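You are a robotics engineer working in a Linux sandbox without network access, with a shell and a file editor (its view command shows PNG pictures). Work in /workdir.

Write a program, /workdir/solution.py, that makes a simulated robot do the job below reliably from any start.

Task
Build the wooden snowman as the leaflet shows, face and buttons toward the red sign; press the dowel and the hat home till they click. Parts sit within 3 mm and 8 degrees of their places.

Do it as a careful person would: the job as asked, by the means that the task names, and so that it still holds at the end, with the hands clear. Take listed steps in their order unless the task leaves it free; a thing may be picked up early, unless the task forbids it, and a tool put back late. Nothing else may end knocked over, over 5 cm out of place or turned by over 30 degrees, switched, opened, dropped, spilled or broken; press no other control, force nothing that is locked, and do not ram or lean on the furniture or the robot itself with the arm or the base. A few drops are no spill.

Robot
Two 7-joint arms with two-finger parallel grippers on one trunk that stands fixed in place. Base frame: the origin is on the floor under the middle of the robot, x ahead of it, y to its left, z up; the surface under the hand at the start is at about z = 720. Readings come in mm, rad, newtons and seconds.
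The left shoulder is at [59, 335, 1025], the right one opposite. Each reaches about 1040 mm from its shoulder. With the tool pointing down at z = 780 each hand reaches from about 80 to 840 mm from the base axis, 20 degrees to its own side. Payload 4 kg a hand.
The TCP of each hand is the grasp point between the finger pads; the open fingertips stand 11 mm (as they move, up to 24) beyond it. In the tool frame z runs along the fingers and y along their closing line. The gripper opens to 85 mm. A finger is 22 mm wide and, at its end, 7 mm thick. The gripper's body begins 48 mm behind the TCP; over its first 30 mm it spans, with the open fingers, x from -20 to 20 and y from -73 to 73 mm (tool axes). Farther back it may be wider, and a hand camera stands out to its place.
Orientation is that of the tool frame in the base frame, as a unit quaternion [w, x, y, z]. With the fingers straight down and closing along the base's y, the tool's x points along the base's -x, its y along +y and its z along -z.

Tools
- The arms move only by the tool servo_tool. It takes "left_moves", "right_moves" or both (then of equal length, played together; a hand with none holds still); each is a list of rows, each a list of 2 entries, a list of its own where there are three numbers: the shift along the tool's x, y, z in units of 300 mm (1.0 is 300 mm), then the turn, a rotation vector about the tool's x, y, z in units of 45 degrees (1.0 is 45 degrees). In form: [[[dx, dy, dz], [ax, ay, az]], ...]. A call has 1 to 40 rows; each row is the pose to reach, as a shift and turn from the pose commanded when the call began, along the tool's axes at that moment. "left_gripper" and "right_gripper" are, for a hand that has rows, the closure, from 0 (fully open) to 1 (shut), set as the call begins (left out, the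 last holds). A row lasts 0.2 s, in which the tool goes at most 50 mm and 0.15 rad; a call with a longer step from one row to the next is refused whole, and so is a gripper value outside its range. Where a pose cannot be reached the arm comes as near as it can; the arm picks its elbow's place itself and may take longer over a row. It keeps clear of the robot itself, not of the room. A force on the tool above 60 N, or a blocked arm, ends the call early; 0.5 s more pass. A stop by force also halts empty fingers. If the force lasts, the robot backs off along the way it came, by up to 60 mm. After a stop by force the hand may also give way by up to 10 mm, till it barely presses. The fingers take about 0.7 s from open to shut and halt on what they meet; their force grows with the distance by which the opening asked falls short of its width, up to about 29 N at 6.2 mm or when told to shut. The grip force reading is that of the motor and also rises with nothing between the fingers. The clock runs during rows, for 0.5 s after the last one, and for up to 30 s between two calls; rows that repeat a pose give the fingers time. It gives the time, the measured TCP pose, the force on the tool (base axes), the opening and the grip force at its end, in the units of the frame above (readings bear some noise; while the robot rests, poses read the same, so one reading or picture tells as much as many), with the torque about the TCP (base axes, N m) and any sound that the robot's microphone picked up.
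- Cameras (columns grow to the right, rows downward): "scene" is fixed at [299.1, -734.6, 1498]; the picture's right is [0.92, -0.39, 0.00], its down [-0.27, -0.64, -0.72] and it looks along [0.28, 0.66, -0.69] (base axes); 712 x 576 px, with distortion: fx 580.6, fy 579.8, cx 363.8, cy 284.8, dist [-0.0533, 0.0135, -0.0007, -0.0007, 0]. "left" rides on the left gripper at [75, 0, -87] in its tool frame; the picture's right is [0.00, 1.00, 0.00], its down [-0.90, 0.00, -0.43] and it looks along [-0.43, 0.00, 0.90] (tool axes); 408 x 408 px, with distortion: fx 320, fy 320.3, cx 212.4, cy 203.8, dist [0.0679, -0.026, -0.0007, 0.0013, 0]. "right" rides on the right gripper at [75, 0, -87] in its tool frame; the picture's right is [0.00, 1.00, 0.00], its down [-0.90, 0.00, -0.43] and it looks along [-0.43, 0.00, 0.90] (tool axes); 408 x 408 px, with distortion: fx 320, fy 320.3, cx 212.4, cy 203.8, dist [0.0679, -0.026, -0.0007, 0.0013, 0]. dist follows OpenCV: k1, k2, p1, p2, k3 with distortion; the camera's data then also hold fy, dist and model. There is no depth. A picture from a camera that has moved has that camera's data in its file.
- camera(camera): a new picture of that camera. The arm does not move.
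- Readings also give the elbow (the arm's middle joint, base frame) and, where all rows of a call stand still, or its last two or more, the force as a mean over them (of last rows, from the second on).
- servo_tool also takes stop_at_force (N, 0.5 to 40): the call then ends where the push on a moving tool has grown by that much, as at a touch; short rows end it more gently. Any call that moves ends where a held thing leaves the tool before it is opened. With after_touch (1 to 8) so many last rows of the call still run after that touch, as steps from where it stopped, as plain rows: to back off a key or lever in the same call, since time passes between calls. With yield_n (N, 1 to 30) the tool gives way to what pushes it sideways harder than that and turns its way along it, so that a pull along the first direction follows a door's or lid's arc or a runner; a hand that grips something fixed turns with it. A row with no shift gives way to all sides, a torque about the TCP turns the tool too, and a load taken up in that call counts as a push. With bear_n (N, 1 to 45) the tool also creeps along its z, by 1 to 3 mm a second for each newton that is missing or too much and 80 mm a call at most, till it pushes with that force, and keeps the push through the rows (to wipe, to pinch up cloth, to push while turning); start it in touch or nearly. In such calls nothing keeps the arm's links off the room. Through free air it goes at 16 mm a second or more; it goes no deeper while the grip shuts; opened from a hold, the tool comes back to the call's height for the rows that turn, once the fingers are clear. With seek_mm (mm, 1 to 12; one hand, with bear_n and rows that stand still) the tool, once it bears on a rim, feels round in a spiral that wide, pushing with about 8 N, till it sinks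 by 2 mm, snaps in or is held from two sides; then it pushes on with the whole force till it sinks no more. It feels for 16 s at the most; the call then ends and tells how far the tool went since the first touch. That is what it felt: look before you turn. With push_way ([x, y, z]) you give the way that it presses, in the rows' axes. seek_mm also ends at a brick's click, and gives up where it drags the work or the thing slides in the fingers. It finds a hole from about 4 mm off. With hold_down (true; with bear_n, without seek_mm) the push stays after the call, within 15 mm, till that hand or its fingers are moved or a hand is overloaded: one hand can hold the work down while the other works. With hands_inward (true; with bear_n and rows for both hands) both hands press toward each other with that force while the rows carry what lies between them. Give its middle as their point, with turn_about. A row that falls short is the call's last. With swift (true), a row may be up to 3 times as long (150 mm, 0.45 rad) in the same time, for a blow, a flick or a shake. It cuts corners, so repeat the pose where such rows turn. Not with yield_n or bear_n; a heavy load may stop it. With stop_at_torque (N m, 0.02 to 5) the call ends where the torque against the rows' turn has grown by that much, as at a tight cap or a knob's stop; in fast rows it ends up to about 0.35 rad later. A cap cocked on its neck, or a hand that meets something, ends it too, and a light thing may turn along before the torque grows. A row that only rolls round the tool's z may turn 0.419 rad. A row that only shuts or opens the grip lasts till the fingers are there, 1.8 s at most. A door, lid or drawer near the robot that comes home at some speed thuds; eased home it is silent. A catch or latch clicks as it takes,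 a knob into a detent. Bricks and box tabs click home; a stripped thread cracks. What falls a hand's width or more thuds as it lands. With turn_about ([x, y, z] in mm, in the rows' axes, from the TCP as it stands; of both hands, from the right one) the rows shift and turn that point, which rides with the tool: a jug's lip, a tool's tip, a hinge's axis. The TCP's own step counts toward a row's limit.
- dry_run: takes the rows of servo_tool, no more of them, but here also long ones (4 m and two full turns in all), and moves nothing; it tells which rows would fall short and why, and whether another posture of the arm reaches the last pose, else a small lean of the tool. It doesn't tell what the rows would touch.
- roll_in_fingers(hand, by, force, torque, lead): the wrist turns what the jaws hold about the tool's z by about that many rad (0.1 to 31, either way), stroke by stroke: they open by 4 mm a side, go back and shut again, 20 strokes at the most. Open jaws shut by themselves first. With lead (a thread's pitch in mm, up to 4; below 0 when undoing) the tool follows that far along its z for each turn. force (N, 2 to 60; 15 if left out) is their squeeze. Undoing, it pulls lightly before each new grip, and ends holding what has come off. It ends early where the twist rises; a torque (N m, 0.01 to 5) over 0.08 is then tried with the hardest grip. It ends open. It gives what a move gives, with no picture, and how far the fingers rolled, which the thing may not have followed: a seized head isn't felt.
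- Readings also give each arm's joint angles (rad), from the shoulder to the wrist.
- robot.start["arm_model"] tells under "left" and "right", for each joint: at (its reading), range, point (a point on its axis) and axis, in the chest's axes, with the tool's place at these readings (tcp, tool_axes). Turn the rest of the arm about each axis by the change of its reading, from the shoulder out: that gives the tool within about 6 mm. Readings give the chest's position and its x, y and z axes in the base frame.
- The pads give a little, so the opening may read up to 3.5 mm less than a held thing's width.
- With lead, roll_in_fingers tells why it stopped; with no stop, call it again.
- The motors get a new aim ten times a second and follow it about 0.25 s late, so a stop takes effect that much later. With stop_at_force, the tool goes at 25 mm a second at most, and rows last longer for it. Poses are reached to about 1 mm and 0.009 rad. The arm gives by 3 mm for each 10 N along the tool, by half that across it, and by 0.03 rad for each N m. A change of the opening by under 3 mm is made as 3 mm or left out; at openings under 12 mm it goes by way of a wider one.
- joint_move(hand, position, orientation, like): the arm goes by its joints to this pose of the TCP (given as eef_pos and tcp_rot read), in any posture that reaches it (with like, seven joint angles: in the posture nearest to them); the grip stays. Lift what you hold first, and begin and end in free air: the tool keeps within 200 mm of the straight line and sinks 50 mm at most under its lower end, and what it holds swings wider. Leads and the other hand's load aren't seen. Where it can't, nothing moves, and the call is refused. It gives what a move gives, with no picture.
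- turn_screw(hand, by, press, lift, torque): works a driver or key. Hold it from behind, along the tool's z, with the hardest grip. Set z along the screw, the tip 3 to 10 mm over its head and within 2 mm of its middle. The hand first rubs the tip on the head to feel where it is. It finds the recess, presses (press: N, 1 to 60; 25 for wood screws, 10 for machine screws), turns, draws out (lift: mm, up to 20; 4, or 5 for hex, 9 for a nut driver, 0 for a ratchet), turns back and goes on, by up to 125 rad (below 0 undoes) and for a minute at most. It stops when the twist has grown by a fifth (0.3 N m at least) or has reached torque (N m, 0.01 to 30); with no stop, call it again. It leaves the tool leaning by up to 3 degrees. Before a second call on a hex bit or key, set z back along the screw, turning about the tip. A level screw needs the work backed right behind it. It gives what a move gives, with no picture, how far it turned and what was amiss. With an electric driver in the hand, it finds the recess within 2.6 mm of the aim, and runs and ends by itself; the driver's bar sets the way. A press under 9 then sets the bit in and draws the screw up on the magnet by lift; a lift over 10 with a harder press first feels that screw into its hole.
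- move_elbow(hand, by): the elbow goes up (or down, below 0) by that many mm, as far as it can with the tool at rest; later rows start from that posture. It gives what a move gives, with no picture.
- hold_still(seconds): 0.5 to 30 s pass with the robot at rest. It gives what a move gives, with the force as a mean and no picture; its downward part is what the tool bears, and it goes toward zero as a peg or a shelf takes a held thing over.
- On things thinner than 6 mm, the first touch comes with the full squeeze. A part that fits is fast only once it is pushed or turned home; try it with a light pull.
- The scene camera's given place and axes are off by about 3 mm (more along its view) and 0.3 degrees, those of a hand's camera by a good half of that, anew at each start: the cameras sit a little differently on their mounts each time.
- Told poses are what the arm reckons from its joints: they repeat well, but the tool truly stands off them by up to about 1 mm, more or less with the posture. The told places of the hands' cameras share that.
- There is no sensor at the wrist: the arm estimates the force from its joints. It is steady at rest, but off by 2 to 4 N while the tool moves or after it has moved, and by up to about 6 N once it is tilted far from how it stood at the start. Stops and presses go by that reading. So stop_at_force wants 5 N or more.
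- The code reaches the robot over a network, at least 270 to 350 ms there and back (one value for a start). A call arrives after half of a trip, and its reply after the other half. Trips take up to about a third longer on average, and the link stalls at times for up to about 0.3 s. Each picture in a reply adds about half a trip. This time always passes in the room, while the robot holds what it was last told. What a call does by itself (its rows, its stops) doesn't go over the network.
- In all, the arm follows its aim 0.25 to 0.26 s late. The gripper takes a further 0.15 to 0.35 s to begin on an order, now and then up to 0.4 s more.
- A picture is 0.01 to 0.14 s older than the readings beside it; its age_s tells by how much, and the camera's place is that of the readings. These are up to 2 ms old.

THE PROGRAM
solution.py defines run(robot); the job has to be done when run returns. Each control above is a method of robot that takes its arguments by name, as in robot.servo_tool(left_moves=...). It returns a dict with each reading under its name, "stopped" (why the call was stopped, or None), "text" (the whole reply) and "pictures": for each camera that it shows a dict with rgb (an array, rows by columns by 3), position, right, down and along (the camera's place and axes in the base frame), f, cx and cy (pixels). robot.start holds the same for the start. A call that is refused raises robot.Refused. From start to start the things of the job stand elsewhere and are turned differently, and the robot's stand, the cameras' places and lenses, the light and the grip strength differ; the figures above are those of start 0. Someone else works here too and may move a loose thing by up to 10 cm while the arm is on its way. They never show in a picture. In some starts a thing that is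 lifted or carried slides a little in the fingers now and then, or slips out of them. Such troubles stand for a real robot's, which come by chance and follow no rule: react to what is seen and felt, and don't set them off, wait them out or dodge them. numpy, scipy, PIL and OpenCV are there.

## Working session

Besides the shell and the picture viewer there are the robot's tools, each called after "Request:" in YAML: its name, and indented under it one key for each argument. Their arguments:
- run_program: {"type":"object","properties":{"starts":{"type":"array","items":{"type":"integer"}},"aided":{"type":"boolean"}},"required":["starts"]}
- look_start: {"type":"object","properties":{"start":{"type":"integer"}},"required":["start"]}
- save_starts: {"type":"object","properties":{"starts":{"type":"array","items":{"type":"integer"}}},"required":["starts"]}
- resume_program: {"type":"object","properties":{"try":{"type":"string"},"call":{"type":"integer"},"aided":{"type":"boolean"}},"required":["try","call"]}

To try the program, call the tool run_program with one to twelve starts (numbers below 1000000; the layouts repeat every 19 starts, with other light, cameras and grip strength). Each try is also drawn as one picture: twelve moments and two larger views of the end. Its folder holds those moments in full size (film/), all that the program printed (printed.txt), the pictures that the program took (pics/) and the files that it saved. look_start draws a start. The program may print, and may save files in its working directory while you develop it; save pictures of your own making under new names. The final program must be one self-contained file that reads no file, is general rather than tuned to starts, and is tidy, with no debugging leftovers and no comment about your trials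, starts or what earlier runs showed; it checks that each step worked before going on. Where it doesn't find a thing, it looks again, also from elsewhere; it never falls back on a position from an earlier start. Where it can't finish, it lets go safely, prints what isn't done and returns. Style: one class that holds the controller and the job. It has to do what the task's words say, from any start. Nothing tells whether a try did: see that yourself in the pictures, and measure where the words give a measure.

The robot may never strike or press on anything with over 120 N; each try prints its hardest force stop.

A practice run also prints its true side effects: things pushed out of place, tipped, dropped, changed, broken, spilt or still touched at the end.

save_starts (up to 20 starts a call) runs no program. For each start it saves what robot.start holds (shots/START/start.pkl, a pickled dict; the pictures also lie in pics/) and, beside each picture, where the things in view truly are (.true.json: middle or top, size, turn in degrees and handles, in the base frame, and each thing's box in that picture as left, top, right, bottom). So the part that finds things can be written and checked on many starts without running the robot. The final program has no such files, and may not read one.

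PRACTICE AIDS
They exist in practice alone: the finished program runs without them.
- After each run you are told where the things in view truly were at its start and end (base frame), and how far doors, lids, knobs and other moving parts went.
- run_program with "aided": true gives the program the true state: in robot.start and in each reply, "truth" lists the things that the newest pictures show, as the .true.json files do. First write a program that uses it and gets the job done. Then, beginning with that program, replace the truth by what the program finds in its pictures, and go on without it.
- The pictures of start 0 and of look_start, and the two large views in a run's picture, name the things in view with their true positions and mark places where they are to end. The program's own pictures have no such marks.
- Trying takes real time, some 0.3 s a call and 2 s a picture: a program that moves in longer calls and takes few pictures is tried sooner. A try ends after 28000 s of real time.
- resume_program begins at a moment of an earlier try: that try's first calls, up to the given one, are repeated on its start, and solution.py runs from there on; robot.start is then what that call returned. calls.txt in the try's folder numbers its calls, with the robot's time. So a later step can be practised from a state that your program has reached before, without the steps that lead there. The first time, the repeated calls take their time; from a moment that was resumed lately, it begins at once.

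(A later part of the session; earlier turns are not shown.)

```bash
cd /workdir && cat src/g_job.py
```

```text
    # ------------------------------------------------------------ planning

    def seat(self, name):
        """The pose in which the leaflet shows a part."""
        if name in PLUGGED:
            host, way, distance = PLUGGED[name]
            return self.where[host] @ along(way * distance, way, Z)
        return self.where['stand'] @ pose(Z * STACKED[name])

    def is_mounted(self, name, frame):
        """Whether a part at this pose is in the stand, on the dowel or in its socket, home or not."""
        if name in PLUGGED and PLUGGED[name][0] not in self.built or name != 'dowel' and 'dowel' not in self.built:
            return False
        offset = inverse(self.seat(name)) @ frame
        return norm(place(offset)[:2]) < 10 and abs(offset[2, 2]) > 0.9 and place(offset)[2] > -6 \
            and self.depth(name, frame) > 0

    def depth(self, name, frame):
        """How far a part's leading end is past the mouth."""
        return (place(frame) - self.mouth(name)) @ self.way_in(name) + PARTS[name].half

    def mouth(self, name):
        """Where a part's leading end meets what it goes onto or into."""
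        host = HOSTS[name]
        way, reach = (PLUGGED[name][1], PARTS[host].radius) if name in PLUGGED else (Z, PARTS[host].half)
        return place(self.where[host] @ pose(way * reach))

    def way_in(self, name):
        return -self.seat(name)[:3, 2]

    def way_out(self, name, frame):
        """The straight shift that takes a part from a pose into free air."""
        if not self.is_mounted(name, frame):
            return frame[:3, 2] * 45 if name == 'dowel' and frame[2, 2] > 0.9 else Z * 25
        return self.mouth(name) - self.way_in(name) * (PARTS[name].half + 10) - place(frame)

    def grasps(self, name, frame):
        """The tool poses, in a part's frame, that take it as deep as the fingertips may go, and their costs."""
        part, mounted = PARTS[name], self.is_mounted(name, frame)
        on_rest = self.on_rest(name, frame)
        up, height = Z, frame[2, 3] - (BOARD if on_rest or mounted and name in PLUGGED else underside(part, frame))
        if name == 'scarf':
            up, height = frame[:3, 2], math.inf if self.under_head(name) else part.half
        corners = box(pose(), 11, part.radius + 12, 0)
        tools, costs = [], []
        for hold, spare, cost in holds(name, on_rest, self.under_head(name)):
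            hold = turn(Z * bearing(frame[2]) * (name in PLUGGED)) @ hold
            at = frame @ hold
            if at[2, 2] < (0.1 if mounted else -0.35) and abs(at[2, 1]) < 0.5:
                room = height + ((carried(at, corners) - place(frame)) @ up).min() - min(2, 0.06 * height)
                short = max(0, -room / max(-at[:3, 2] @ up, 0.1))
                if short < spare:
                    tools.append(hold @ pose(-Z * (short + fingertip(self.jaws(name)[0]))))
                    costs.append(cost + 60 / (spare + 2 - short) + 100 * abs(at[2, 1]))
        return np.array(tools).reshape(-1, 4, 4), np.array(costs)

    def rate(self, hand, name, frame, tools):
        """The cost of each way to hold a part at a pose and on the way out of it; infinite where it can't be done."""
        costs, at = np.full(len(tools), np.inf), frame @ tools
        fair = (at[:, 2, 2] < 0.2) & (abs(at[:, 2, 1]) < 0.95)
        if fair.any():
            at = at[fair]
            out = Z if name in self.built else self.way_out(name, frame)
            goals = np.concatenate([at, moved(at, out), at @ pose(-Z * 50)])
            joints, room = postures(self.arms[hand], goals)
            gap = np.minimum(*(self.clearance(hand, joints, opening, (name, name + ' rest', 'other arm'))
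                               for opening in self.jaws(name)))
            each = np.where((room > 0.15) & (gap > 0.3), cramp(room) + 2 * np.maximum(10 - gap, 0), np.inf)
            costs[fair] = each.reshape(3, -1).max(0)
        return costs

    def jaws(self, name):
        """The opening at which a part is held, and the one with which the fingers come and go."""
        part = PARTS[name]
        if self.under_head(name):
            return TAILS_WIDTH, TAILS_WIDTH + 8
        return part.width, 2 * part.radius + min(16, 2.5 * part.radius)

    def seats(self, name, hand):
        """The poses on the snowman to which a hand could bring a part next, with their costs."""
        part, seat, frame = PARTS[name], self.seat(name), self.where[name]
        if name in PLUGGED:
            return [(seat @ PROUD @ turn(Z * roll * SIDE[hand] * (name == 'nose')), 60 - roll) for roll in (60, 52)]
        if part.round:
            return [(seat @ turn(Z * yaw), 0) for yaw in range(0, 360, 30)]
        off = abs(turn_of(inverse(seat) @ frame)[2]) if self.is_mounted(name, frame) and frame[2, 2] > 0 else 360
        yaws = [*range(-180, -30, 30), -30, -20, -10, 10, 20, *range(30, 180, 30)]
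        return [(seat, 0)] + [(seat @ turn(Z * yaw), 100 + abs(yaw)) for yaw in yaws if abs(yaw) < off - 10]

    def stopovers(self, name):
        """The poses on the board from which a part may be easier to bring to its seat, with their costs."""
        frame = self.where[name]
        ways = [] if name == 'dowel' and frame[2, 2] > 0.9 else [pose(axes=frame[:3, :3])]
        roll = turn(Z * bearing(frame[2]) * (name in PLUGGED))
        if name in PLUGGED:
            ways = [along((0, 0, 0), X, Z) @ inverse(roll)]
        elif name != 'dowel':
            tipped = [turn(heading(bearing(frame[:3, 2]) + a) * 90) @ ways[0] for a in range(0, 360, 45)]
            ways += [pose()] + [way for way in tipped if way[2, 2] > frame[2, 2] + 0.7]
        for way in sorted(ways, key=lambda way: -way[2, 2]):
            for target in self.on_board(name, way):
                if name in (*PLUGGED, 'scarf'):
                    yield target, self.best_move(name, target @ roll, self.seats).cost
                else:
                    yield target, -200 * way[2, 2] - 60 * way[2, 0]

    def on_board(self, name, attitude):
        """Poses of a part, tilted like this, at the two places in reach of both hands that lie most freely."""
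        spots = np.array([(x, y, BOARD) for x in range(460, 620, 20) for y in range(-240, 241, 20)], float)
        room = np.minimum(self.gaps(spots + Z * 15), [2 * self.within_board(spot) for spot in spots])
        way = pose(axes=attitude[:3, :3])
        return [pose(spots[side][room[side].argmax()] - Z * underside(PARTS[name], way)) @ turn(Z * yaw) @ way
                for side in (spots[:, 1] > 0, spots[:, 1] < 0) for yaw in range(0, 360, 60)]

    def reluctance(self, poses, spread):
        """The cost of poses that are within so many mm and degrees of those tried before in this step."""
        offsets = [inverse(earlier) @ poses for earlier in self.tried]
        return 25 * sum(norm(place(offset)) + norm(turn_of(offset)) < spread for offset in offsets)

    def best_move(self, name, frame, targets):
        """The best hand and grip that bring a part from a pose to one of its targets, and that target."""
        best = Record(cost=np.inf)
        tools, costs = self.grasps(name, frame)
        if len(tools):
            costs = costs + self.reluctance(frame @ tools, 25)
        for hand in HANDS:
            pick = costs + self.rate(hand, name, frame, tools)
            for target, cost in targets(name, hand):
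                usable = np.flatnonzero(pick + cost < best.cost)
                totals = cost + pick[usable] + self.rate(hand, name, target, tools[usable])
                if totals.min(initial=np.inf) < best.cost:
                    grip = inverse(tools[usable[totals.argmin()]])
                    best = Record(cost=totals.min(), hand=hand, grip=grip, target=target)
        return best

    def plan(self, name):
        """How to bring a part to its seat, or else to a stopover; the cost is infinite if there is no way."""
        direct = self.best_move(name, self.where[name], self.seats)
        if direct.cost < SHAKY or name in self.built:
            return direct
        stopovers = list(self.stopovers(name))
        return min(direct, self.best_move(name, self.where[name], lambda *_: stopovers), key=lambda move: move.cost)

    # ------------------------------------------------------------ handling

    def take(self, name, hand, grip):
        """Takes hold of a part, after a last look that it is still there."""
        part, frame = PARTS[name], self.where[name]
        self.tried.append(frame @ inverse(grip))
        if not self.go(hand, self.tried[-1] @ pose(-Z * 50), self.jaws(name)[1]):
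            raise RuntimeError(f'there is no free way to the {name}')
        view = self.unhidden(self.picture(hand), frame, (name,))
        spread = [2, 2, 0.2, 0, 0, 0 if part.round else 1]
        seen, share = recognised(self.model(name, frame), [frame], [view], spread, 20)
        self.trace(name, seen, share, 0, [view])
        sight = unit(place(frame) - place(view.camera))
        across = np.cross(sight, np.cross(place(seen) - place(frame), sight))
        if share < 0.45 or norm(across) > 5:
            raise RuntimeError(f'the {name} is no longer where it was')
        seen = moved(frame, across * [0.5, 0.5, 0])
        at = seen @ inverse(grip)
        self.move(hand, at @ pose(-Z * 9), step=12)
        if self.push(hand, at, at[:3, 2], 3, step=5) > 4:
            self.draw_back(hand, name)
            raise RuntimeError(f'the fingers met something on their way to the {name}')
        self.grip(name, hand, seen)

    def grip(self, name, hand, frame):
        """Shuts the fingers on a part that lies between them."""
        width = self.jaws(name)[0]
        if PARTS[name].soft:
            self.squeeze(hand, width - 1)
        else:
            self.set_opening(hand, 0)
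        if not -5 < self.opening(hand) - width < 2:
            self.draw_back(hand, name)
            raise RuntimeError(f'the fingers missed the {name}')
        grip = inverse(self.tool(hand)) @ frame
        self.held[hand] = Record(name=name, grip=moved(grip, -Y * grip[1, 3]), width=self.opening(hand),
                                 taken_at=self.tool(hand))
        del self.where[name]

    def let_go(self, hand):
        """Opens the fingers and draws them back."""
        load, self.held[hand] = self.held[hand], None
        self.where[load.name] = self.tool(hand) @ load.grip
        self.draw_back(hand, load.name)

    def draw_back(self, hand, name):
        """Opens the fingers just wide enough for a part and takes them off it."""
        self.set_opening(hand, self.jaws(name)[1])
        self.move(hand, self.aim[hand] @ pose(-Z * 45), step=12)

    def see_load(self, hand, view):
        """Measures how the held part sits in the fingers, in a view from either hand; tells what share of it fits."""
        load, at = self.held[hand], self.tool(hand)
        frame = at @ load.grip
        part = PARTS[load.name]
        if part.soft:
            part = squashed(part, load.grip[1, :3], self.opening(hand))
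        elif load.name in PLUGGED and self.is_mounted(load.name, frame):
            part = cut(part, self.depth(load.name, frame) + 2 - part.half, 99)
        axes = along(place(frame), Z - at[:3, 1] * at[2, 1], np.cross(at[:3, 1], Z))[:3, :3]
        spread = [2, 0, 2, 0, 3, 0] if view.hand != hand else [0, 0.6, 0, 0, 0, 2] if load.name in PLUGGED \
            else [0.6, 0.6, 2, 1, 2, 3]
        seen, share = fit(part, frame, [view], spread, axes)
        if share < 0.85 and load.name in STACKED:
            starts = [moved(frame, axes @ [ahead, 0, up]) for ahead in (-3, 0, 3) for up in (-5, 0, 5)]
            slid = max((fit(part, start, [view], spread, axes) for start in starts), key=lambda entry: entry[1])
            if slid[1] > share + 0.1:
                seen, share = slid
        if share < 0.7 and (load.name in STACKED or view.hand != hand):
            starts = [turned(frame, axes[:, 1] * angle, place(at) + axes[:, 2] * 10) for angle in range(-30, 31, 10)]
            fits = [fit(part, match(part, start, view, 30, level=False)[1], [view], [4, 1, 4, 2, 6, 2], axes)
                    for start in starts]
            slid = max(fits, key=lambda entry: entry[1])
            if slid[1] > max(0.55, share + 0.12) and (view.hand == hand or self.confirms(hand, part, slid[0])):
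                seen, share = slid
        self.trace(load.name, seen, share, 0, [view], part)
        if share > 0.45:
            load.grip = inverse(at) @ seen
        return share

    def confirms(self, hand, part, frame):
        """Whether a hand's own camera shows the part that it holds at this pose."""
        return fit(part, frame, [self.picture(hand)], [0.7, 0.7, 0.7, 1.5, 1.5, 1.5], reaches=(4, 2.5, 1.5))[1] > 0.65

    def hover(self, hand, target, elsewhere):
        """Brings the held part near its target, to where the hand's camera sees past it to the mouth."""
        load = self.held[hand]
        part, mouth = PARTS[load.name], self.mouth(load.name)
        at = moved(target, self.way_out(load.name, target)) @ inverse(load.grip)
        shifts = np.array(list(itertools.product(range(-60, 61, 12), range(-60, 61, 12), (0, 20, 40))))
        shifts = np.concatenate([shifts - at[:3, 2] * back for back in (0, 60, 120)])
        sights = (mouth - place(at) - shifts) @ at[:3, :3] - CAMERA_AT
        between = CAMERA_AT + sights[:, None] * np.linspace(0.3, 1, 24)[:, None]
        balls = gripper_balls(self.opening(hand))
        if load.name == 'scarf':
            balls = np.vstack([balls, [[*tail.mean(0), 10] for tail in solids_of(part, load.grip)[1:]]])
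        gap = np.minimum(distance_from(part, load.grip, between),
                         (norm(between[..., None, :] - balls[:, :3]) - balls[:, 3]).min(-1) - 2)
        if load.name in PLUGGED:
            gap = np.minimum(gap, 6 + self.gaps(carried(at, between) + shifts[:, None], (HOSTS[load.name],)))
        off_centre = np.degrees(np.arccos(unit(sights) @ CAMERA_WAY))
        usable = (gap.min(-1) > 9) & (off_centre < 26)
        if elsewhere:
            usable &= norm(place(at) + shifts - place(self.aim[hand])) > 30
        end_on = (unit(sights) @ at[2, :3] < -0.91) & (HOSTS[load.name] == 'dowel')
        costs = np.where(usable, norm(shifts) + off_centre + 60 * end_on, np.inf)
        choices = [(moved(at, shifts[i]), costs[i]) for i in np.argsort(costs)[:120] if usable[i]]
        if not self.go_to_best(hand, choices, margin=5):
            raise RuntimeError(f'there is no free way to the snowman with the {load.name}')

    def see_host(self, host, view, least):
        """Measures the stand and a part on it in a view; tells whether at least this share of that part fitted."""
        for name in dict.fromkeys(('stand', host)):
            frame = self.where[name]
            model = DOWEL_TOP if name == 'dowel' else self.model(name, frame)
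            top = frame @ pose(Z * model.half)
            spread = [2, 2, 0.3, 1, 1, 3] if model.colour == 'white' else [2, 2, 0.3, 0, 0, 0]
< truncated lines 263-366 >
... return True
        for offset in ((0, 0), (0, 0), (0, 1.3), (0, -1.3), (1.1, 0), (-1.1, 0)):
            if not self.is_mounted(name, self.tool(hand) @ load.grip):
                self.sight(hand)
                if not self.go(hand, at(-12)):
                    raise RuntimeError(f'there is no free way to the snowman with the {name}')
            if not watched():
                raise RuntimeError(f'cannot see the {name} at its socket')
            self.prodded.add(name)
            with contextlib.ExitStack() as helping:
                with contextlib.suppress(LookupError):
                    helping.enter_context(self.pressing('crown', 10, [other], [at(reached()), at(full)]))
                if reached() < 7.5:
                    self.move(hand, at(-6, *offset), step=6)
                    advance(at(6.5, *offset))
                if reached() >= 5:
                    advance(at(full + 1, *offset))
            if reached() >= 7.5 and watched() and reached() >= 6:
                return self.let_go(hand)
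            self.move(hand, at(-12), step=6)
        raise RuntimeError(f'the {name} does not go in')

    def pinch(self):
        """Presses the nose home by pinching it and the head, which leaves the loose stand where it is."""
        way = self.way_in('nose')
        back = place(self.where['head']) + way * PARTS['head'].radius
        span, now = ((back - place(frame)) @ way + PARTS['nose'].half
                     for frame in (self.seat('nose'), self.where['nose']))
        middle = back - way * now / 2
        tilts = (72, 69) if self.built & set(TWIGS) else (85, 80, 90)
        choices = [(tool(middle - Z * (90 - tilt) / 8, bearing(way) + side * 90, tilt, roll) @ pose(-Z * 69),
                    abs(tilt - tilts[0]) + 20 * (roll == 0)) for side in (1, -1) for tilt in tilts for roll in (180, 0)]
        hand = self.nearest_to(middle, choices, FULL_OPENING, 5)
        self.park(OTHER[hand])
        start = self.aim[hand]
        self.move(hand, start @ pose(Z * 60), step=10)
        self.set_opening(hand, span - 5)
        self.trace_push('nose', self.opening(hand))
        if span - 3 < self.opening(hand) < span + 0.8:
            self.home.add('nose')
        self.set_opening(hand, FULL_OPENING)
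        self.move(hand, start, step=12)
        self.where['nose'] = self.seat('nose')

    def press_twigs(self):
        """Presses both twigs home at once, each hand bearing the other one's push."""
        twigs, end = dict(zip(HANDS, TWIGS)), pose(Z * PARTS['left twig'].half)
        for hand, name in twigs.items():
            at = tool(place(self.where[name] @ end), bearing(self.way_in(name)), 90 - ARM_ELEVATION, 180)
            self.nearest_to(place(at), [(at @ pose(-Z * (fingertip(0) + 15)), 0)], 0, 5, [hand])

        def advance(shifts):
            rows = [[[0, 0, shift / 300], [0, 0, 0]] for shift in shifts]
            self.note(self.robot.servo_tool(left_moves=rows, right_moves=rows))
            self.aim = {hand: self.tool(hand) for hand in HANDS}
        advance([5, 10, *range(12, 27), 26, 26])
        short = sum((place(self.seat(name) @ end) - place(self.tool(hand) @ pose(Z * fingertip(0)))) @ self.way_in(name)
                    for hand, name in twigs.items())
        self.trace_push('twigs', short)
        if -4.5 < short < 0.8:
            self.home.update(TWIGS)
        advance([*range(-1, -15, -2), -20, -35, -50, -50])

    def spin(self, hand, target):
        """Turns the held part on the dowel, as far toward the target as the arm can."""
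        lift = Z * (0 if 'crown' in self.built else 1.5)
        start = moved(self.aim[hand], lift)
        frame = self.tool(hand) @ self.held[hand].grip
        angle = wrapped(bearing(target[:3, 0]) - bearing(frame[:3, 0]))
        path = [turned(start, Z * a, place(frame)) for a in np.linspace(0, angle, 2 + int(abs(angle) / 4))]
        while len(path) > 1 and followed(self.arms[hand], self.joints(hand), path) is None:
            path.pop()
        self.servo(hand, path + [moved(path[-1], -lift)] * 2)

    def set_down(self, hand, targets):
        """Stands the held part on the board, at the handiest of some poses."""
        load = self.held[hand]
        if not self.go_to_best(hand, [(moved(at @ inverse(load.grip), Z * 25), 0) for at in targets], margin=0):
            raise LookupError('there is no free way to a free place on the board')
        target = moved(self.aim[hand] @ load.grip, -Z * 25)
        self.see_load(hand, self.picture(hand))
        self.push(hand, target @ inverse(load.grip), -Z, 3, step=6)

    def strokes(self, name):
        """Where the fingertips could start to push a part to freer room, along the pose's x; the best come first."""
        part, frame = PARTS[name], self.where[name]
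        level = BOARD + 2 + 2 * PARTS['stand'].half * (underside(part, frame) > BOARD + 14)
        core = carried(frame, np.outer(np.linspace(-1, 1, 17), Z * part.half))
        strokes = []
        for way, aside in itertools.product(RING[::2], (0, 6, -6, 14, -14, 24, -24)):
            lane = along((*place(frame)[:2], level), Z, way) @ pose(Y * aside)
            ahead, beside, _ = carried(inverse(lane), core[2:-2]).T
            met = ahead[abs(beside) < part.radius + 3]
            gain = (self.gaps(core + way * SWEEP, (name,)) - self.gaps(core, (name,))).mean()
            if len(met) and gain > 3:
                start = lane @ pose(X * (met.min() - part.radius - part.half / 4 - 16))
                distance = norm(place(start) + way * SWEEP - WITHIN_REACH)
                strokes.append((0.2 * distance + abs(aside) - gain + self.reluctance(start, 40), start))
        return [start for _, start in sorted(strokes, key=lambda stroke: stroke[0])]

    def sweep(self, name):
        """Pushes a loose part that no grip fits toward free room, with the tips of the shut fingers."""
        balls = gripper_balls(0)
        for start in [] if self.is_mounted(name, self.where[name]) else self.strokes(name):
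            way = start[:3, 0]
            path = np.linspace(0, SWEEP + 15, 10)[:, None, None] * way
            choices = [(at @ pose(-Z * 25), tilt) for at, tilt in touches(place(start))
                       if (self.gaps(carried(at, balls[:, :3]) + path, (name,)) > balls[:, 3] + 1).all()
                       and (self.gaps(carried(at, balls[:, :3])) > balls[:, 3]).all()]
            with contextlib.suppress(LookupError):
                hand = self.nearest_to(place(start), choices, 0, 3)
                self.tried.append(start)
                self.park(OTHER[hand])
                self.move(hand, self.aim[hand] @ pose(Z * 25), step=8)
                self.push(hand, moved(self.aim[hand], path[-1, 0]), way, 6, step=7)
                self.move(hand, moved(self.aim[hand], -way * 3) @ pose(-Z * 30), step=8)
                self.where[name] = moved(self.where[name], way * SWEEP / 2)
                return
        raise RuntimeError(f'no hand can get at the {name}')

    def carry(self, name):
        """Takes a part and brings it to its seat, or else to a place from which that is easier."""
        for other in [other for other in STEPS if other not in (name, *self.built) and other in self.where]:
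            if distance_from(PARTS[other], self.where[other], place(self.where[name])) < PARTS[name].girth + 25:
                self.inspect(other)
        plan = self.plan(name)
        if plan.cost == np.inf:
            return self.sweep(name)
        hand, frame = plan.hand, self.where[name]
        self.trace_plan(name, plan)
        self.park(OTHER[hand])
        self.take(name, hand, plan.grip)
        if not self.is_mounted(name, plan.target):
            self.move(hand, moved(self.aim[hand], self.way_out(name, frame)), step=10)
            self.set_down(hand, [plan.target])
        elif name in PLUGGED:
            if not self.is_mounted(name, frame):
                self.move(hand, moved(self.aim[hand], self.way_out(name, frame)), step=10)
            self.held[hand].grip = self.held[hand].grip @ inverse(plan.target) @ self.seat(name) @ PROUD
            return self.plug(hand)
        elif self.is_mounted(name, frame) and frame[2, 2] * plan.target[2, 2] > 0.9:
            self.home.discard('nose')
            self.spin(hand, plan.target)
        else:
            self.move(hand, moved(self.aim[hand], self.way_out(name, frame)), step=10)
            self.insert(hand, plan.target)
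        self.let_go(hand)

    @contextlib.contextmanager
    def pressing(self, name, limit, hands=HANDS, others=()):
        """Presses on top of a part with the tips of the shut fingers, clear of these poses of the other hand.

        A part that is pressed for its own sake is also brought onto the stand's axis."""
        top = pose(Z * PARTS[name].half)
        end, home = place(self.where[name] @ top), place(self.seat(name) @ top)
        own, wide = gripper_balls(0), gripper_balls(25)
        choices = []
        for at, tilt in touches(end):
            gap = min([50] + [(norm(carried(at, own[:, :3])[:, None] - carried(other, wide[:, :3]))
                               - own[:, 3:] - wide[:, 3]).min() for other in others])
            if gap > 12:
                choices.append((moved(at, Z * 12), tilt + 4 * max(0, 28 - gap)))
        hand = self.nearest_to(end, choices, 0, 3, hands)
        at = moved(self.aim[hand], -Z * 12)
        tip = place(inverse(at) @ pose(end))
        self.push(hand, moved(at, -Z * 1.5), -Z, 1.5, tip, step=4)
        shift = np.zeros(3) if others else home - end
        self.push(hand, moved(at, shift - Z * 3), -Z, limit, tip, stay=True)
        self.trace_push(name, place(self.tool(hand))[2] - place(at)[2] + 3)
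        self.where[name] = moved(self.where[name], shift)
        try:
            yield
        finally:
            self.move(hand, self.slack[hand], step=8)
            self.move(hand, moved(self.aim[hand], Z * 25), step=8)

    def press(self, name):
        """Presses a part home."""
        with self.pressing(name, 48 if self.awaits_click(name) else 10):
            self.presses[name] += 1

    def awaits_click(self, name):
        return name in PRESSED and name not in self.home and self.presses[name] < 5

    # ------------------------------------------------------------ the job

    def amend(self, name):
        """Does the next thing that a part needs as it was last seen; tells whether it needed anything."""
        frame = self.where[name]
        offset = inverse(self.seat(name)) @ frame
        proud, aside, twist = place(offset)[2], norm(place(offset)[:2]), abs(turn_of(offset)[2])
        loose = not self.is_mounted(name, frame) or offset[2, 2] < 0 or name in TWIGS and (proud > 6 or twist > 20)
        if loose and name in self.prodded:
            self.prodded.remove(name)
            self.do_step(HOSTS[name])
        elif loose:
            self.home.discard(name)
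            del self.presses[name]
            self.carry(name)
        elif name == 'nose' and (name not in self.home or proud > (3.5 if self.handled[-1] == name else 1.6)):
            self.pinch()
        elif name == TWIGS[-1] and not self.home.issuperset(TWIGS):
            self.press_twigs()
        elif self.awaits_click(name) or name == 'crown' and aside > 2:
            self.press(name)
        elif name in STACKED and name not in (*PRESSED, *self.built) and proud > 2:
            self.press(name)
        elif name in FACING and twist > LEEWAY[name] + 2 * self.under_head(name):
            self.carry(name)
        else:
            return False
        self.handled.append(name)
        return True

    def free_hands(self):
        """Puts down whatever the hands hold."""
        for hand, load in self.held.items():
            if load and not self.is_mounted(load.name, self.tool(hand) @ load.grip):
                try:
                    self.set_down(hand, self.on_board(load.name, load.taken_at @ load.grip))
                except LookupError:
                    self.move(hand, self.aim[hand] @ pose(-Z * 80))
                    drop = underside(PARTS[load.name], self.tool(hand) @ load.grip) - TABLE
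                    self.push(hand, moved(self.aim[hand], -Z * drop), -Z, 3, step=6)
            if load:
                self.let_go(hand)

    @contextlib.contextmanager
    def attempt(self, what):
        """Reports whatever goes wrong inside instead of passing it on."""
        try:
            yield
        except Exception as trouble:
            print(f'{what}: {trouble}')

    def do_step(self, name):
        """Works on one step of the leaflet until its part is seen to be right; tells whether it is."""
        self.tried.clear()
        for again in range(TRIES):
            with self.attempt(name):
                self.free_hands()
                if again:
                    self.find_stand()
                self.locate(name)
                if not self.amend(name):
                    self.built.add(name)
                    return True
        return False

    def prepare(self):
        """Finds the things and gets to know the cameras; tells whether it could."""
        for round_number in range(5):
            with self.attempt('first look'):
                self.where.clear()
                self.survey(round_number)
                if 'stand' not in self.where:
                    raise RuntimeError('cannot find the stand')
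                for hand in HANDS:
                    if hand not in self.calibrated:
                        self.calibrate(hand)
                return True
        return False

    def review(self, names):
        """Looks built parts over and rights them, till a round needs no handling; tells which stay wrong."""
        for _ in range(3):
            handled, wrong = len(self.handled), []
            for name in names:
                self.built -= {name} & set(PLUGGED)
                if not self.do_step(name):
                    wrong.append(name)
            if len(self.handled) == handled:
                break
        return wrong

    def follow_leaflet(self):
        """Takes the steps in their order, and tells which are not done."""
        for number, name in enumerate(STEPS):
            if name == 'head':
                self.review(FACING[:-1])
            if not self.do_step(name):
                return STEPS[number:]
        return self.review((*FACING, 'crown', *PLUGGED))

    def build(self):
        """Does the job, clears the hands away and tells how it went."""
        undone = self.follow_leaflet() if self.prepare() else STEPS
        with self.attempt('letting go'):
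            self.free_hands()
        for hand in HANDS:
            with self.attempt(f'{hand} hand'):
                self.park(hand)
        undone = undone or [f'the click of the {name}' for name in PRESSED if name not in self.home]
        print('Not done: ' + ', '.join(undone) if undone else 'The snowman is built.')
```

```bash
cd /workdir && sed -n 255,370p src/g_job.py
```

```text
    def see_host(self, host, view, least):
        """Measures the stand and a part on it in a view; tells whether at least this share of that part fitted."""
        for name in dict.fromkeys(('stand', host)):
            frame = self.where[name]
            model = DOWEL_TOP if name == 'dowel' else self.model(name, frame)
            top = frame @ pose(Z * model.half)
            spread = [2, 2, 0.3, 1, 1, 3] if model.colour == 'white' else [2, 2, 0.3, 0, 0, 0]
            seen, share = recognised(model, [frame], [self.unhidden(view, top, (name,))], spread, 12)
            self.trace(name, seen, share, 0, [view], model)
            if share < least and name == host:
                return False
            if name == 'dowel':
                foot = place(self.seat(name) @ FOOT)
                way = unit(place(seen @ pose(Z * model.half)) - foot)
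                self.where[name] = along(foot + way * model.half, way)
            elif name == host and name != 'stand':
                self.where[name] = seen
            elif share > 0.6:
                self.set_stand(seen)
        return True

    def sight(self, hand, attitude=pose()):
        """Measures the held part and what it goes onto or into; if need be from elsewhere, or after a search."""
        load = self.held[hand]
        for attempt, least in enumerate((0.78, 0.72, 0.66, 0.6)):
            if attempt == 2:
                self.go(hand, moved(load.taken_at, Z * 120))
                self.find_stand()
            self.hover(hand, self.seat(load.name) @ attitude, attempt % 2)
            view = self.picture(hand)
            if self.see_load(hand, view) <= 0.45 and load.name in STACKED:
                raise RuntimeError(f'cannot see how the {load.name} sits in the fingers')
            view = covered(view, solids_of(PARTS[load.name], view.tool @ load.grip), 4)
            if self.see_host(HOSTS[load.name], view, least):
                return
        raise RuntimeError(f'cannot see the {HOSTS[load.name]}')

    def insert(self, hand, target):
        """Brings the held part onto the dowel or into the stand, trying around the place seen if it meets the rim."""
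        load = self.held[hand]
        name, attitude = load.name, inverse(self.seat(load.name)) @ target
        for ahead, aside in ((0, 0), (-1.3, 0), (1.3, 0), (0, 1.3), (0, -1.3), (-2.6, 0), (2.6, 0), (0, 0)):
            self.sight(hand, attitude)
            target, way = self.seat(name) @ attitude, self.way_in(name)
            home = target @ inverse(load.grip)
            across = home[:3, 1]
            entry = moved(home, self.way_out(name, target) + aside * across + ahead * np.cross(across, way))
            lead = place(inverse(home) @ moved(target, way * PARTS[name].half))
            self.move(hand, moved(entry, -way * 3), step=12)
            self.push(hand, moved(entry, way * 16), way, {'dowel': 16, 'crown': 8}.get(name, 4), lead)
            if PARTS[name].soft and (self.see_load(hand, self.picture(hand)) < 0.6
                                     or (self.tool(hand) @ load.grip)[2, 2] < 0.97):
                self.move(hand, moved(entry, -way * 15), step=6)
                raise RuntimeError(f'the {name} has tipped in the fingers')
            self.trace_push(name, 6 - self.depth(name, self.tool(hand) @ load.grip))
            entered = self.depth(name, self.tool(hand) @ load.grip) > 3
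            if entered and name in PRESSED:
                self.push(hand, moved(home, way * 2), way, 16)
                self.trace_push(name, -self.depth(name, self.tool(hand) @ load.grip))
                if self.depth(name, self.tool(hand) @ load.grip) > 7:
                    return
            elif entered and self.push(hand, moved(entry, way * 25), way, 10, lead, step=4) < 4:
                self.move(hand, moved(home, -way * min(7, (place(home) - place(entry)) @ way - 25)), step=6)
                self.push(hand, home, way, 3, step=4)
                self.trace_push(name, -self.depth(name, self.tool(hand) @ load.grip))
                return
            self.move(hand, entry, step=6)
        raise RuntimeError(f'the {name} does not go in')

    def watch(self, hand):
        """Measures the held part and its host from the side, with the other hand; tells whether both showed."""
        load = self.held[hand]
        host, way = HOSTS[load.name], self.way_in(load.name)
        best_rise = 25 if load.name == 'nose' else 5
        eyes = [(heading(bearing(way) + side * aside, rise), 1.5 * abs(aside - 95) + abs(rise - best_rise))
                for side in (1, -1) for aside in range(65, 126, 10) for rise in (5, 15, 25, 35, 45)]
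        view = self.look(self.mouth(load.name), eyes, 140, [OTHER[hand]], (host,))
        near_side = np.sign((inverse(self.tool(hand)) @ view.camera)[1, 3])
        view = covered(view, finger_solids(self.tool(hand), self.opening(hand), [near_side]), 4)
        held, frame, sides = self.tool(hand) @ load.grip, self.where[host], self.model(host, self.where[host])
        past = self.unhidden(covered(view, solids_of(PARTS[load.name], held), 6), frame, (host,))
        axes = along(place(frame), Z, way)[:3, :3]
        seen, share = max((fit(sides, moved(frame, axes[:, 0] * shift), [past], [3, 0, 2, 0, 1, 0], axes)
                           for shift in (0, -4, 4, 8)), key=lambda entry: entry[1])
        self.trace(host, seen, share, 0, [past], sides)
        if share < 0.5:
            return False
        level = Z * (frame[2, 3] - seen[2, 3])
        self.where[host], view.camera = moved(seen, level), moved(view.camera, level)
        return self.see_load(hand, self.unhidden(view, held, ())) > 0.45

    def plug(self, hand):
        """Plugs the held part in while the other hand holds the snowman down, and lets go once it is seen to be in."""
        load, other = self.held[hand], OTHER[hand]
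        name = load.name
        full = self.depth(name, self.seat(name))

        def at(depth, up=0, aside=0):
            return self.seat(name) @ pose((up, aside, full - depth)) @ inverse(load.grip)

        def reached():
            return self.depth(name, self.tool(hand) @ load.grip)

        def advance(goal):
            self.push(hand, goal, self.way_in(name), 4, place(load.grip @ pose(-Z * PARTS[name].half)))
            self.trace_push(name, -reached())

        def watched():
            with contextlib.suppress(LookupError):
                return self.watch(hand)
            return True
        for offset in ((0, 0), (0, 0), (0, 1.3), (0, -1.3), (1.1, 0), (-1.1, 0)):
            if not self.is_mounted(name, self.tool(hand) @ load.grip):
                self.sight(hand)
                if not self.go(hand, at(-12)):
                    raise RuntimeError(f'there is no free way to the snowman with the {name}')
```

```bash
cd /workdir && cat src/e_motion.py
```

```text
# ---------------------------------------------------------------- the robot and its job

HIGH, SWING_HEIGHT = 970.0, 1060.0
TRIES = 20
SWEEP = 35.0
JOINT_STIFFNESS = 1.0e6


class SnowmanBuilder:
    """Controls both arms and builds the snowman step by step, checking each step by eye or by feel."""

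    def __init__(self, robot):
        self.robot = robot
        self.readings = dict(robot.start)
        chest = pose(robot.start['chest position'], np.array(robot.start['chest axes']).T)
        self.arms = {hand: arm_of(robot.start['arm_model'][hand], chest) for hand in HANDS}
        self.aim = {hand: self.tool(hand) for hand in HANDS}
        self.slack = dict(self.aim)
        self.mount = {hand: MOUNT for hand in HANDS}
        self.gains = {hand: balance(robot.start['pictures'][hand]['rgb'], None) for hand in HANDS}
        self.held = {hand: None for hand in HANDS}
        self.where = {}
        self.rests = {}
        self.board = None
        self.leaflet = None
        self.calibrated = set()
        self.built = set()
        self.home = set()
        self.tried = []
        self.prodded = set()
        self.handled = []
        self.presses = collections.Counter()
        self.foot = np.zeros(3)

    # ------------------------------------------------------------ readings

    def tool(self, hand):
        rotation = Rotation.from_quat(np.roll(self.readings[hand + '_tcp_rot'], -1))
        return pose(self.readings[hand + '_eef_pos'], rotation.as_matrix())

    def joints(self, hand):
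        return np.array(self.readings[hand + '_joint angles'])

    def opening(self, hand):
        return min(self.readings[hand + '_gripper_width'], FULL_OPENING)

    def force(self, hand):
        return np.array(self.readings[hand + '_ft_force'])

    def note(self, reply):
        """Takes in a reply with its sounds, and raises if a hand has lost what it held."""
        self.readings.update(reply)
        for sound in re.findall('snap|click|pop', ' '.join(re.findall('heard:.*', reply['text']))):
            if sound == 'pop':
                self.home.discard('crown' if 'crown' in self.home else 'dowel')
            else:
                self.home.add('crown' if 'dowel' in self.home else 'dowel')
        for hand, load in self.held.items():
            if load and load.name == 'dowel':
                self.foot = place(self.tool(hand) @ load.grip @ FOOT)
            if load and self.opening(hand) < 0.5 * load.width:
                self.held[hand], self.aim[hand] = None, self.tool(hand)
                raise RuntimeError(f'the {load.name} slipped out of the fingers')

    def picture(self, hand):
        picture = self.robot.camera(camera=hand)['pictures'][hand]
        self.gains[hand] = balance(picture['rgb'], self.gains[hand])
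        return make_view(picture, hand, self.tool(hand), self.mount[hand], self.opening(hand), self.gains[hand])

    # ------------------------------------------------------------ room to move

    def gaps(self, points, ignore=()):
        """How far each point is from the nearest known thing on the table."""
        gap = np.full(points.shape[:-1], 1e3)
        things = {**{name: (PARTS[name], frame) for name, frame in self.where.items()}, **self.rests}
        for name, (part, frame) in things.items():
            if name not in ignore:
                gap = np.minimum(gap, distance_from(part, frame, points) + 2 * part.soft)
        if self.leaflet is not None:
            ahead, aside, up = np.moveaxis((points - place(self.leaflet)) @ self.leaflet[:3, :3], -1, 0)
            beyond_edge = np.maximum(abs(aside) - LEAFLET_HALF - 8, up - 330)
            gap = np.minimum(gap, np.hypot(np.maximum(-ahead, 0), np.maximum(beyond_edge, 0)))
        return gap

    def hand_balls(self, hand, opening=None):
        balls = gripper_balls(self.opening(hand) if opening is None else opening)
        if self.held[hand] is None:
            return balls
        return np.vstack([balls, balls_of(PARTS[self.held[hand].name], self.held[hand].grip)])

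    def clearance(self, hand, joints, opening=None, ignore=()):
        """The least gap in each posture between an arm and the things, the table or the other arm."""
        points, radii = arm_balls(self.arms[hand], joints, self.hand_balls(hand, opening))
        gap = self.gaps(points, ignore) - radii
        gap = np.minimum(gap, points[..., 2] - radii - np.where(radii < 4, TABLE - 3, BOARD))
        if 'other arm' not in ignore:
            other = OTHER[hand]
            others, sizes = arm_balls(self.arms[other], self.joints(other), self.hand_balls(other))
            gap = np.minimum(gap, (norm(points[..., None, :] - others) - sizes).min(-1) - radii - 15)
        return gap.min(-1)

    # ------------------------------------------------------------ moving

    def servo(self, hand, path, opening=None, **options):
        """Sends the tool through these poses; tells whether it was let go all the way."""
        while path:
            base = inverse(self.aim[hand])
            steps = list(itertools.takewhile(lambda step: norm(turn_of(step)) < 165, (base @ p for p in path[:40])))
            options[hand + '_moves'] = [[(place(s) / 300).tolist(), (turn_of(s) / 45).tolist()] for s in steps]
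            if opening is not None:
                options[hand + '_gripper'] = float(np.clip(1 - opening / FULL_OPENING, 0, 1))
            reply = self.robot.servo_tool(**options)
            self.note(reply)
            if reply['stopped'] or 'short' in reply['text']:
                self.aim[hand] = self.tool(hand)
                if not (self.held[hand] and 'left the tool' in str(reply['stopped'])):
                    return False
                offsets = inverse(self.aim[hand]) @ np.array(path[:len(steps)])
                path = path[(norm(place(offsets)) + 5 * norm(turn_of(offsets))).argmin():]
            else:
                self.aim[hand], path = path[len(steps) - 1], path[len(steps):]
        return True

    def move(self, hand, goal, step=20, opening=None, rest=1, **options):
        return self.servo(hand, line(self.aim[hand], goal, step) + [goal] * rest, opening, **options)

    def pace(self, hand):
        """The length of a row through free air."""
        return 30 if self.held[hand] else 45

    def set_opening(self, hand, opening):
        for _ in range(3):
            if self.servo(hand, [self.aim[hand]] * 2, opening):
                break

    def squeeze(self, hand, opening):
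        """Shuts the fingers to an opening on something soft, and waits till they have settled."""
        self.servo(hand, [self.aim[hand]] * 2, opening)
        for _ in range(4):
            before = self.opening(hand)
            if self.servo(hand, [self.aim[hand]] * 2) and abs(self.opening(hand) - before) < 0.7:
                break

    def ready_fingers(self, hand, opening):
        """Opens or shuts empty fingers, after drawing them back from what they would touch."""
        widths = np.linspace(self.opening(hand), opening, 5)
        if min(self.clearance(hand, self.joints(hand), width) for width in widths) < 5:
            self.move(hand, self.aim[hand] @ pose(-Z * 50))
        self.set_opening(hand, opening)

    def give(self, hand, way):
        """How the tool shifts and turns for each newton that pushes it along a direction."""
        jac = jacobian(*forward(self.arms[hand], self.joints(hand)), 1)
        change, fingers = jac @ jac[:3].T @ way / JOINT_STIFFNESS, self.tool(hand)[:3, 2]
        return np.r_[change[:3] + 0.15 * (way + fingers * (fingers @ way)), np.degrees(change[3:])]

    def push(self, hand, goal, way, limit, point=np.zeros(3), step=2.5, stay=False):
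        """Moves along a direction to a pose in short steps, till a click or a force limit in N, and stays or eases off.

        A point of the tool is steered along its line against the arm's give. Tells how far short it ends."""
        def miss():
            return place(goal @ pose(point)) - place(self.tool(hand) @ pose(point))
        home, give, left = set(self.home), self.give(hand, way), miss() @ way
        soft = give[:3] @ way
        free_trim = place(self.aim[hand] @ pose(point)) - place(self.tool(hand) @ pose(point))
        load_trim, lag, blocked, going = np.zeros(3), 0.0, 0.0, True

        def aim(short, lag):
            at = moved(goal, free_trim + load_trim * lag - way * short)
            return nudged(at, give * lag / soft, np.eye(3))
        for _ in range(60):
            if left < 0.4 or lag > limit * soft or self.home > home or not going:
                break
            stride = min(step, left + 0.3)
            depth, short = left - stride - lag, left - stride * (1 - blocked)
            going = self.move(hand, aim(short, short - depth), step=step + 2)
            before, left = left, miss() @ way
            lag, blocked = left - depth, np.clip(1.3 - 1.6 * (before - left) / stride, 0, 1)
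            if lag < 3:
                free_trim = free_trim + 0.4 * (miss() - way * left)
            else:
                load_trim = load_trim + 0.4 * (miss() - way * left) / lag
        self.slack[hand] = aim(left, 0) if lag > 1.5 and going else self.aim[hand]
        if lag > 1.5 and going and not stay:
            self.move(hand, self.slack[hand], step=8)
        return left

    def way_up(self, hand, start, posture, height, is_free):
        """A free way from a pose up to a height, and its postures; None if the arm has none."""
        arm = self.arms[hand]
        inward = unit((arm.points[1] - place(start)) * [1, 1, 0])
        shapes = (height, 0), (height - 50, 120), (0, 120), (0, 220)
        for retreat, (knee, back) in itertools.product((0, 60, 140), shapes):
            clear = start @ pose(-Z * retreat)
            corners = [start, clear, raised(clear, knee), moved(raised(clear, height), inward * back)]
            path = [start] + [at for one, other in zip(corners, corners[1:]) if (one != other).any()
                              for at in line(one, other, self.pace(hand))]
            joints = followed(arm, posture, path)
            if joints is not None and is_free(joints):
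                return path, joints
        return None

    def routes(self, hand, goal, posture, is_free):
        """Ways to a pose, the lowest first; each is a list of legs (by joints or not, poses, postures)."""
        arm, start = self.arms[hand], self.aim[hand]
        for height in (0, max(place(start)[2], place(goal)[2]) + 40, HIGH, SWING_HEIGHT):
            ends = [self.way_up(hand, *end, height, is_free) for end in ((start, self.joints(hand)), (goal, posture))]
            if None in ends:
                continue
            (rise, risen), (sink, sunk) = ends[0], (part[::-1] for part in ends[1])
            for laps in (0, 1, -1):
                path = line(rise[-1], sink[0], self.pace(hand), laps) + sink[1:]
                crossed = followed(arm, risen[-1], path) if len(path) < 70 else None
                if crossed is not None:
                    yield [(False, rise[1:] + path, np.vstack([risen, crossed]))]
            if height == SWING_HEIGHT:
                yield [(False, rise, risen), (True, sink[:1], sunk[:1]), (False, sink, sunk)]

    def go(self, hand, goal, opening=None, may_park=True, may_swing=True):
        """Brings the tool to a pose without touching a thing or crossing an idle arm; tells whether it got there."""
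        if may_park and SIDE[hand] * (place(self.aim[OTHER[hand]]) - place(goal))[1] > 0:
            self.park(OTHER[hand])
        if opening is not None and abs(opening - self.opening(hand)) > 5:
            self.ready_fingers(hand, opening)
        self.relax(hand)
        arm = self.arms[hand]
        (easy,), (room,) = postures(arm, [goal])
        at_ends = min(self.clearance(hand, easy, opening, ('other arm',)),
                      self.clearance(hand, self.joints(hand), opening))
        needed = min(12, 0.7 * at_ends, at_ends - 1.5)

        def is_free(joints):
            return self.clearance(hand, np.vstack([joints, (joints[1:] + joints[:-1]) / 2]), opening).min() >= needed
        best = None
        for legs in self.routes(hand, goal, easy, is_free):
            if not all(is_free(leg[2]) for leg in legs) or len(legs) > 1 and not may_swing:
                continue
            joints = np.vstack([leg[2] for leg in legs])
            rooms = joint_room(arm, joints)
            strain = max(0, abs(joints[-1] - easy)[:4].max() - 0.3) + 3 * max(0, min(room, 0.3) - rooms[-1]) \
                + 5 * max(0, min(rooms[0], room, 0.2) - 0.03 - rooms.min())
            cost = len(joints) + 100 * strain + 30 * len(legs)
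            if best is None or cost < best[0]:
                best = cost, legs
            if strain == 0 and len(joints) < 45:
                break
        if best is None:
            return may_park and self.park(OTHER[hand]) and self.go(hand, goal, opening, False)
        for by_joints, path, joints in best[1]:
            if by_joints and not self.swing_over(hand, path[0], joints[-1]):
                return self.go(hand, goal, opening, may_park, False)
            if not by_joints and not self.servo(hand, path + [path[-1]], opening):
                return False
        return True

    def relax(self, hand):
        """Turns joints that stand at their limits away from them, where there is room for that."""
        arm, joints = self.arms[hand], self.joints(hand)
        if joint_room(arm, joints) < 0.06:
            low, high = arm.limits[:, 0] + [0.25, 0.25, 0.25, 0.55, 0.25, 0.25, 0.25], arm.limits[:, 1] - 0.25
            way = np.linspace(joints, np.clip(joints, low, high), 8)
            gaps, frames = self.clearance(hand, way), forward(arm, way)[0]
            if gaps.min() > min(5, gaps[0] - 1):
                self.servo(hand, list(self.aim[hand] @ inverse(frames[0]) @ frames))

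    def swing_over(self, hand, goal, posture):
        """Moves an arm by its joints into another posture; tells whether it could."""
        orientation = np.roll(Rotation.from_matrix(goal[:3, :3]).as_quat(), 1)
        try:
            reply = self.robot.joint_move(hand=hand, position=place(goal).tolist(), orientation=orientation.tolist(),
                                          like=posture.tolist())
        except self.robot.Refused:
            return False
        self.note(reply)
        self.aim[hand] = self.tool(hand) if reply['stopped'] else goal
        return not reply['stopped']

    def park(self, hand):
        """Takes an empty hand out of the other one's way; tells whether it moved."""
        spot = np.array([430, SIDE[hand] * 430, HIGH + 30])
        if self.held[hand] or norm(place(self.aim[hand]) - spot) < 60:
            return False
        return self.go_to_best(hand, [(tool(spot, azimuth), 0) for azimuth in range(0, 360, 30)], may_park=False)

    def go_to_best(self, hand, choices, opening=None, margin=12, may_park=True):
        """Goes to the best of several (pose, cost) that is in reach and clear; tells whether there was one."""
        if not choices:
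            return False
        joints, room = postures(self.arms[hand], [goal for goal, _ in choices])
        costs = [cost for _, cost in choices] + 8 * abs(joints - self.joints(hand)).sum(-1) + cramp(room)
        idle = ('other arm',) if may_park and not self.held[OTHER[hand]] else ()
        usable = (room > 0.12) & (self.clearance(hand, joints, opening, idle) > margin)
        order = [i for i in np.argsort(costs) if usable[i]]
        return any(self.go(hand, choices[i][0], opening, may_park) for i in order[:8])

    def nearest_to(self, point, choices, opening, margin=12, hands=HANDS):
        """Brings the nearest empty hand that can to the best of several (pose, cost), and tells which it is."""
        for hand in sorted(hands, key=lambda side: norm(self.arms[side].points[1] - point)):
            if not self.held[hand] and self.go_to_best(hand, choices, opening, margin):
                return hand
        raise LookupError('no hand can get there')
```

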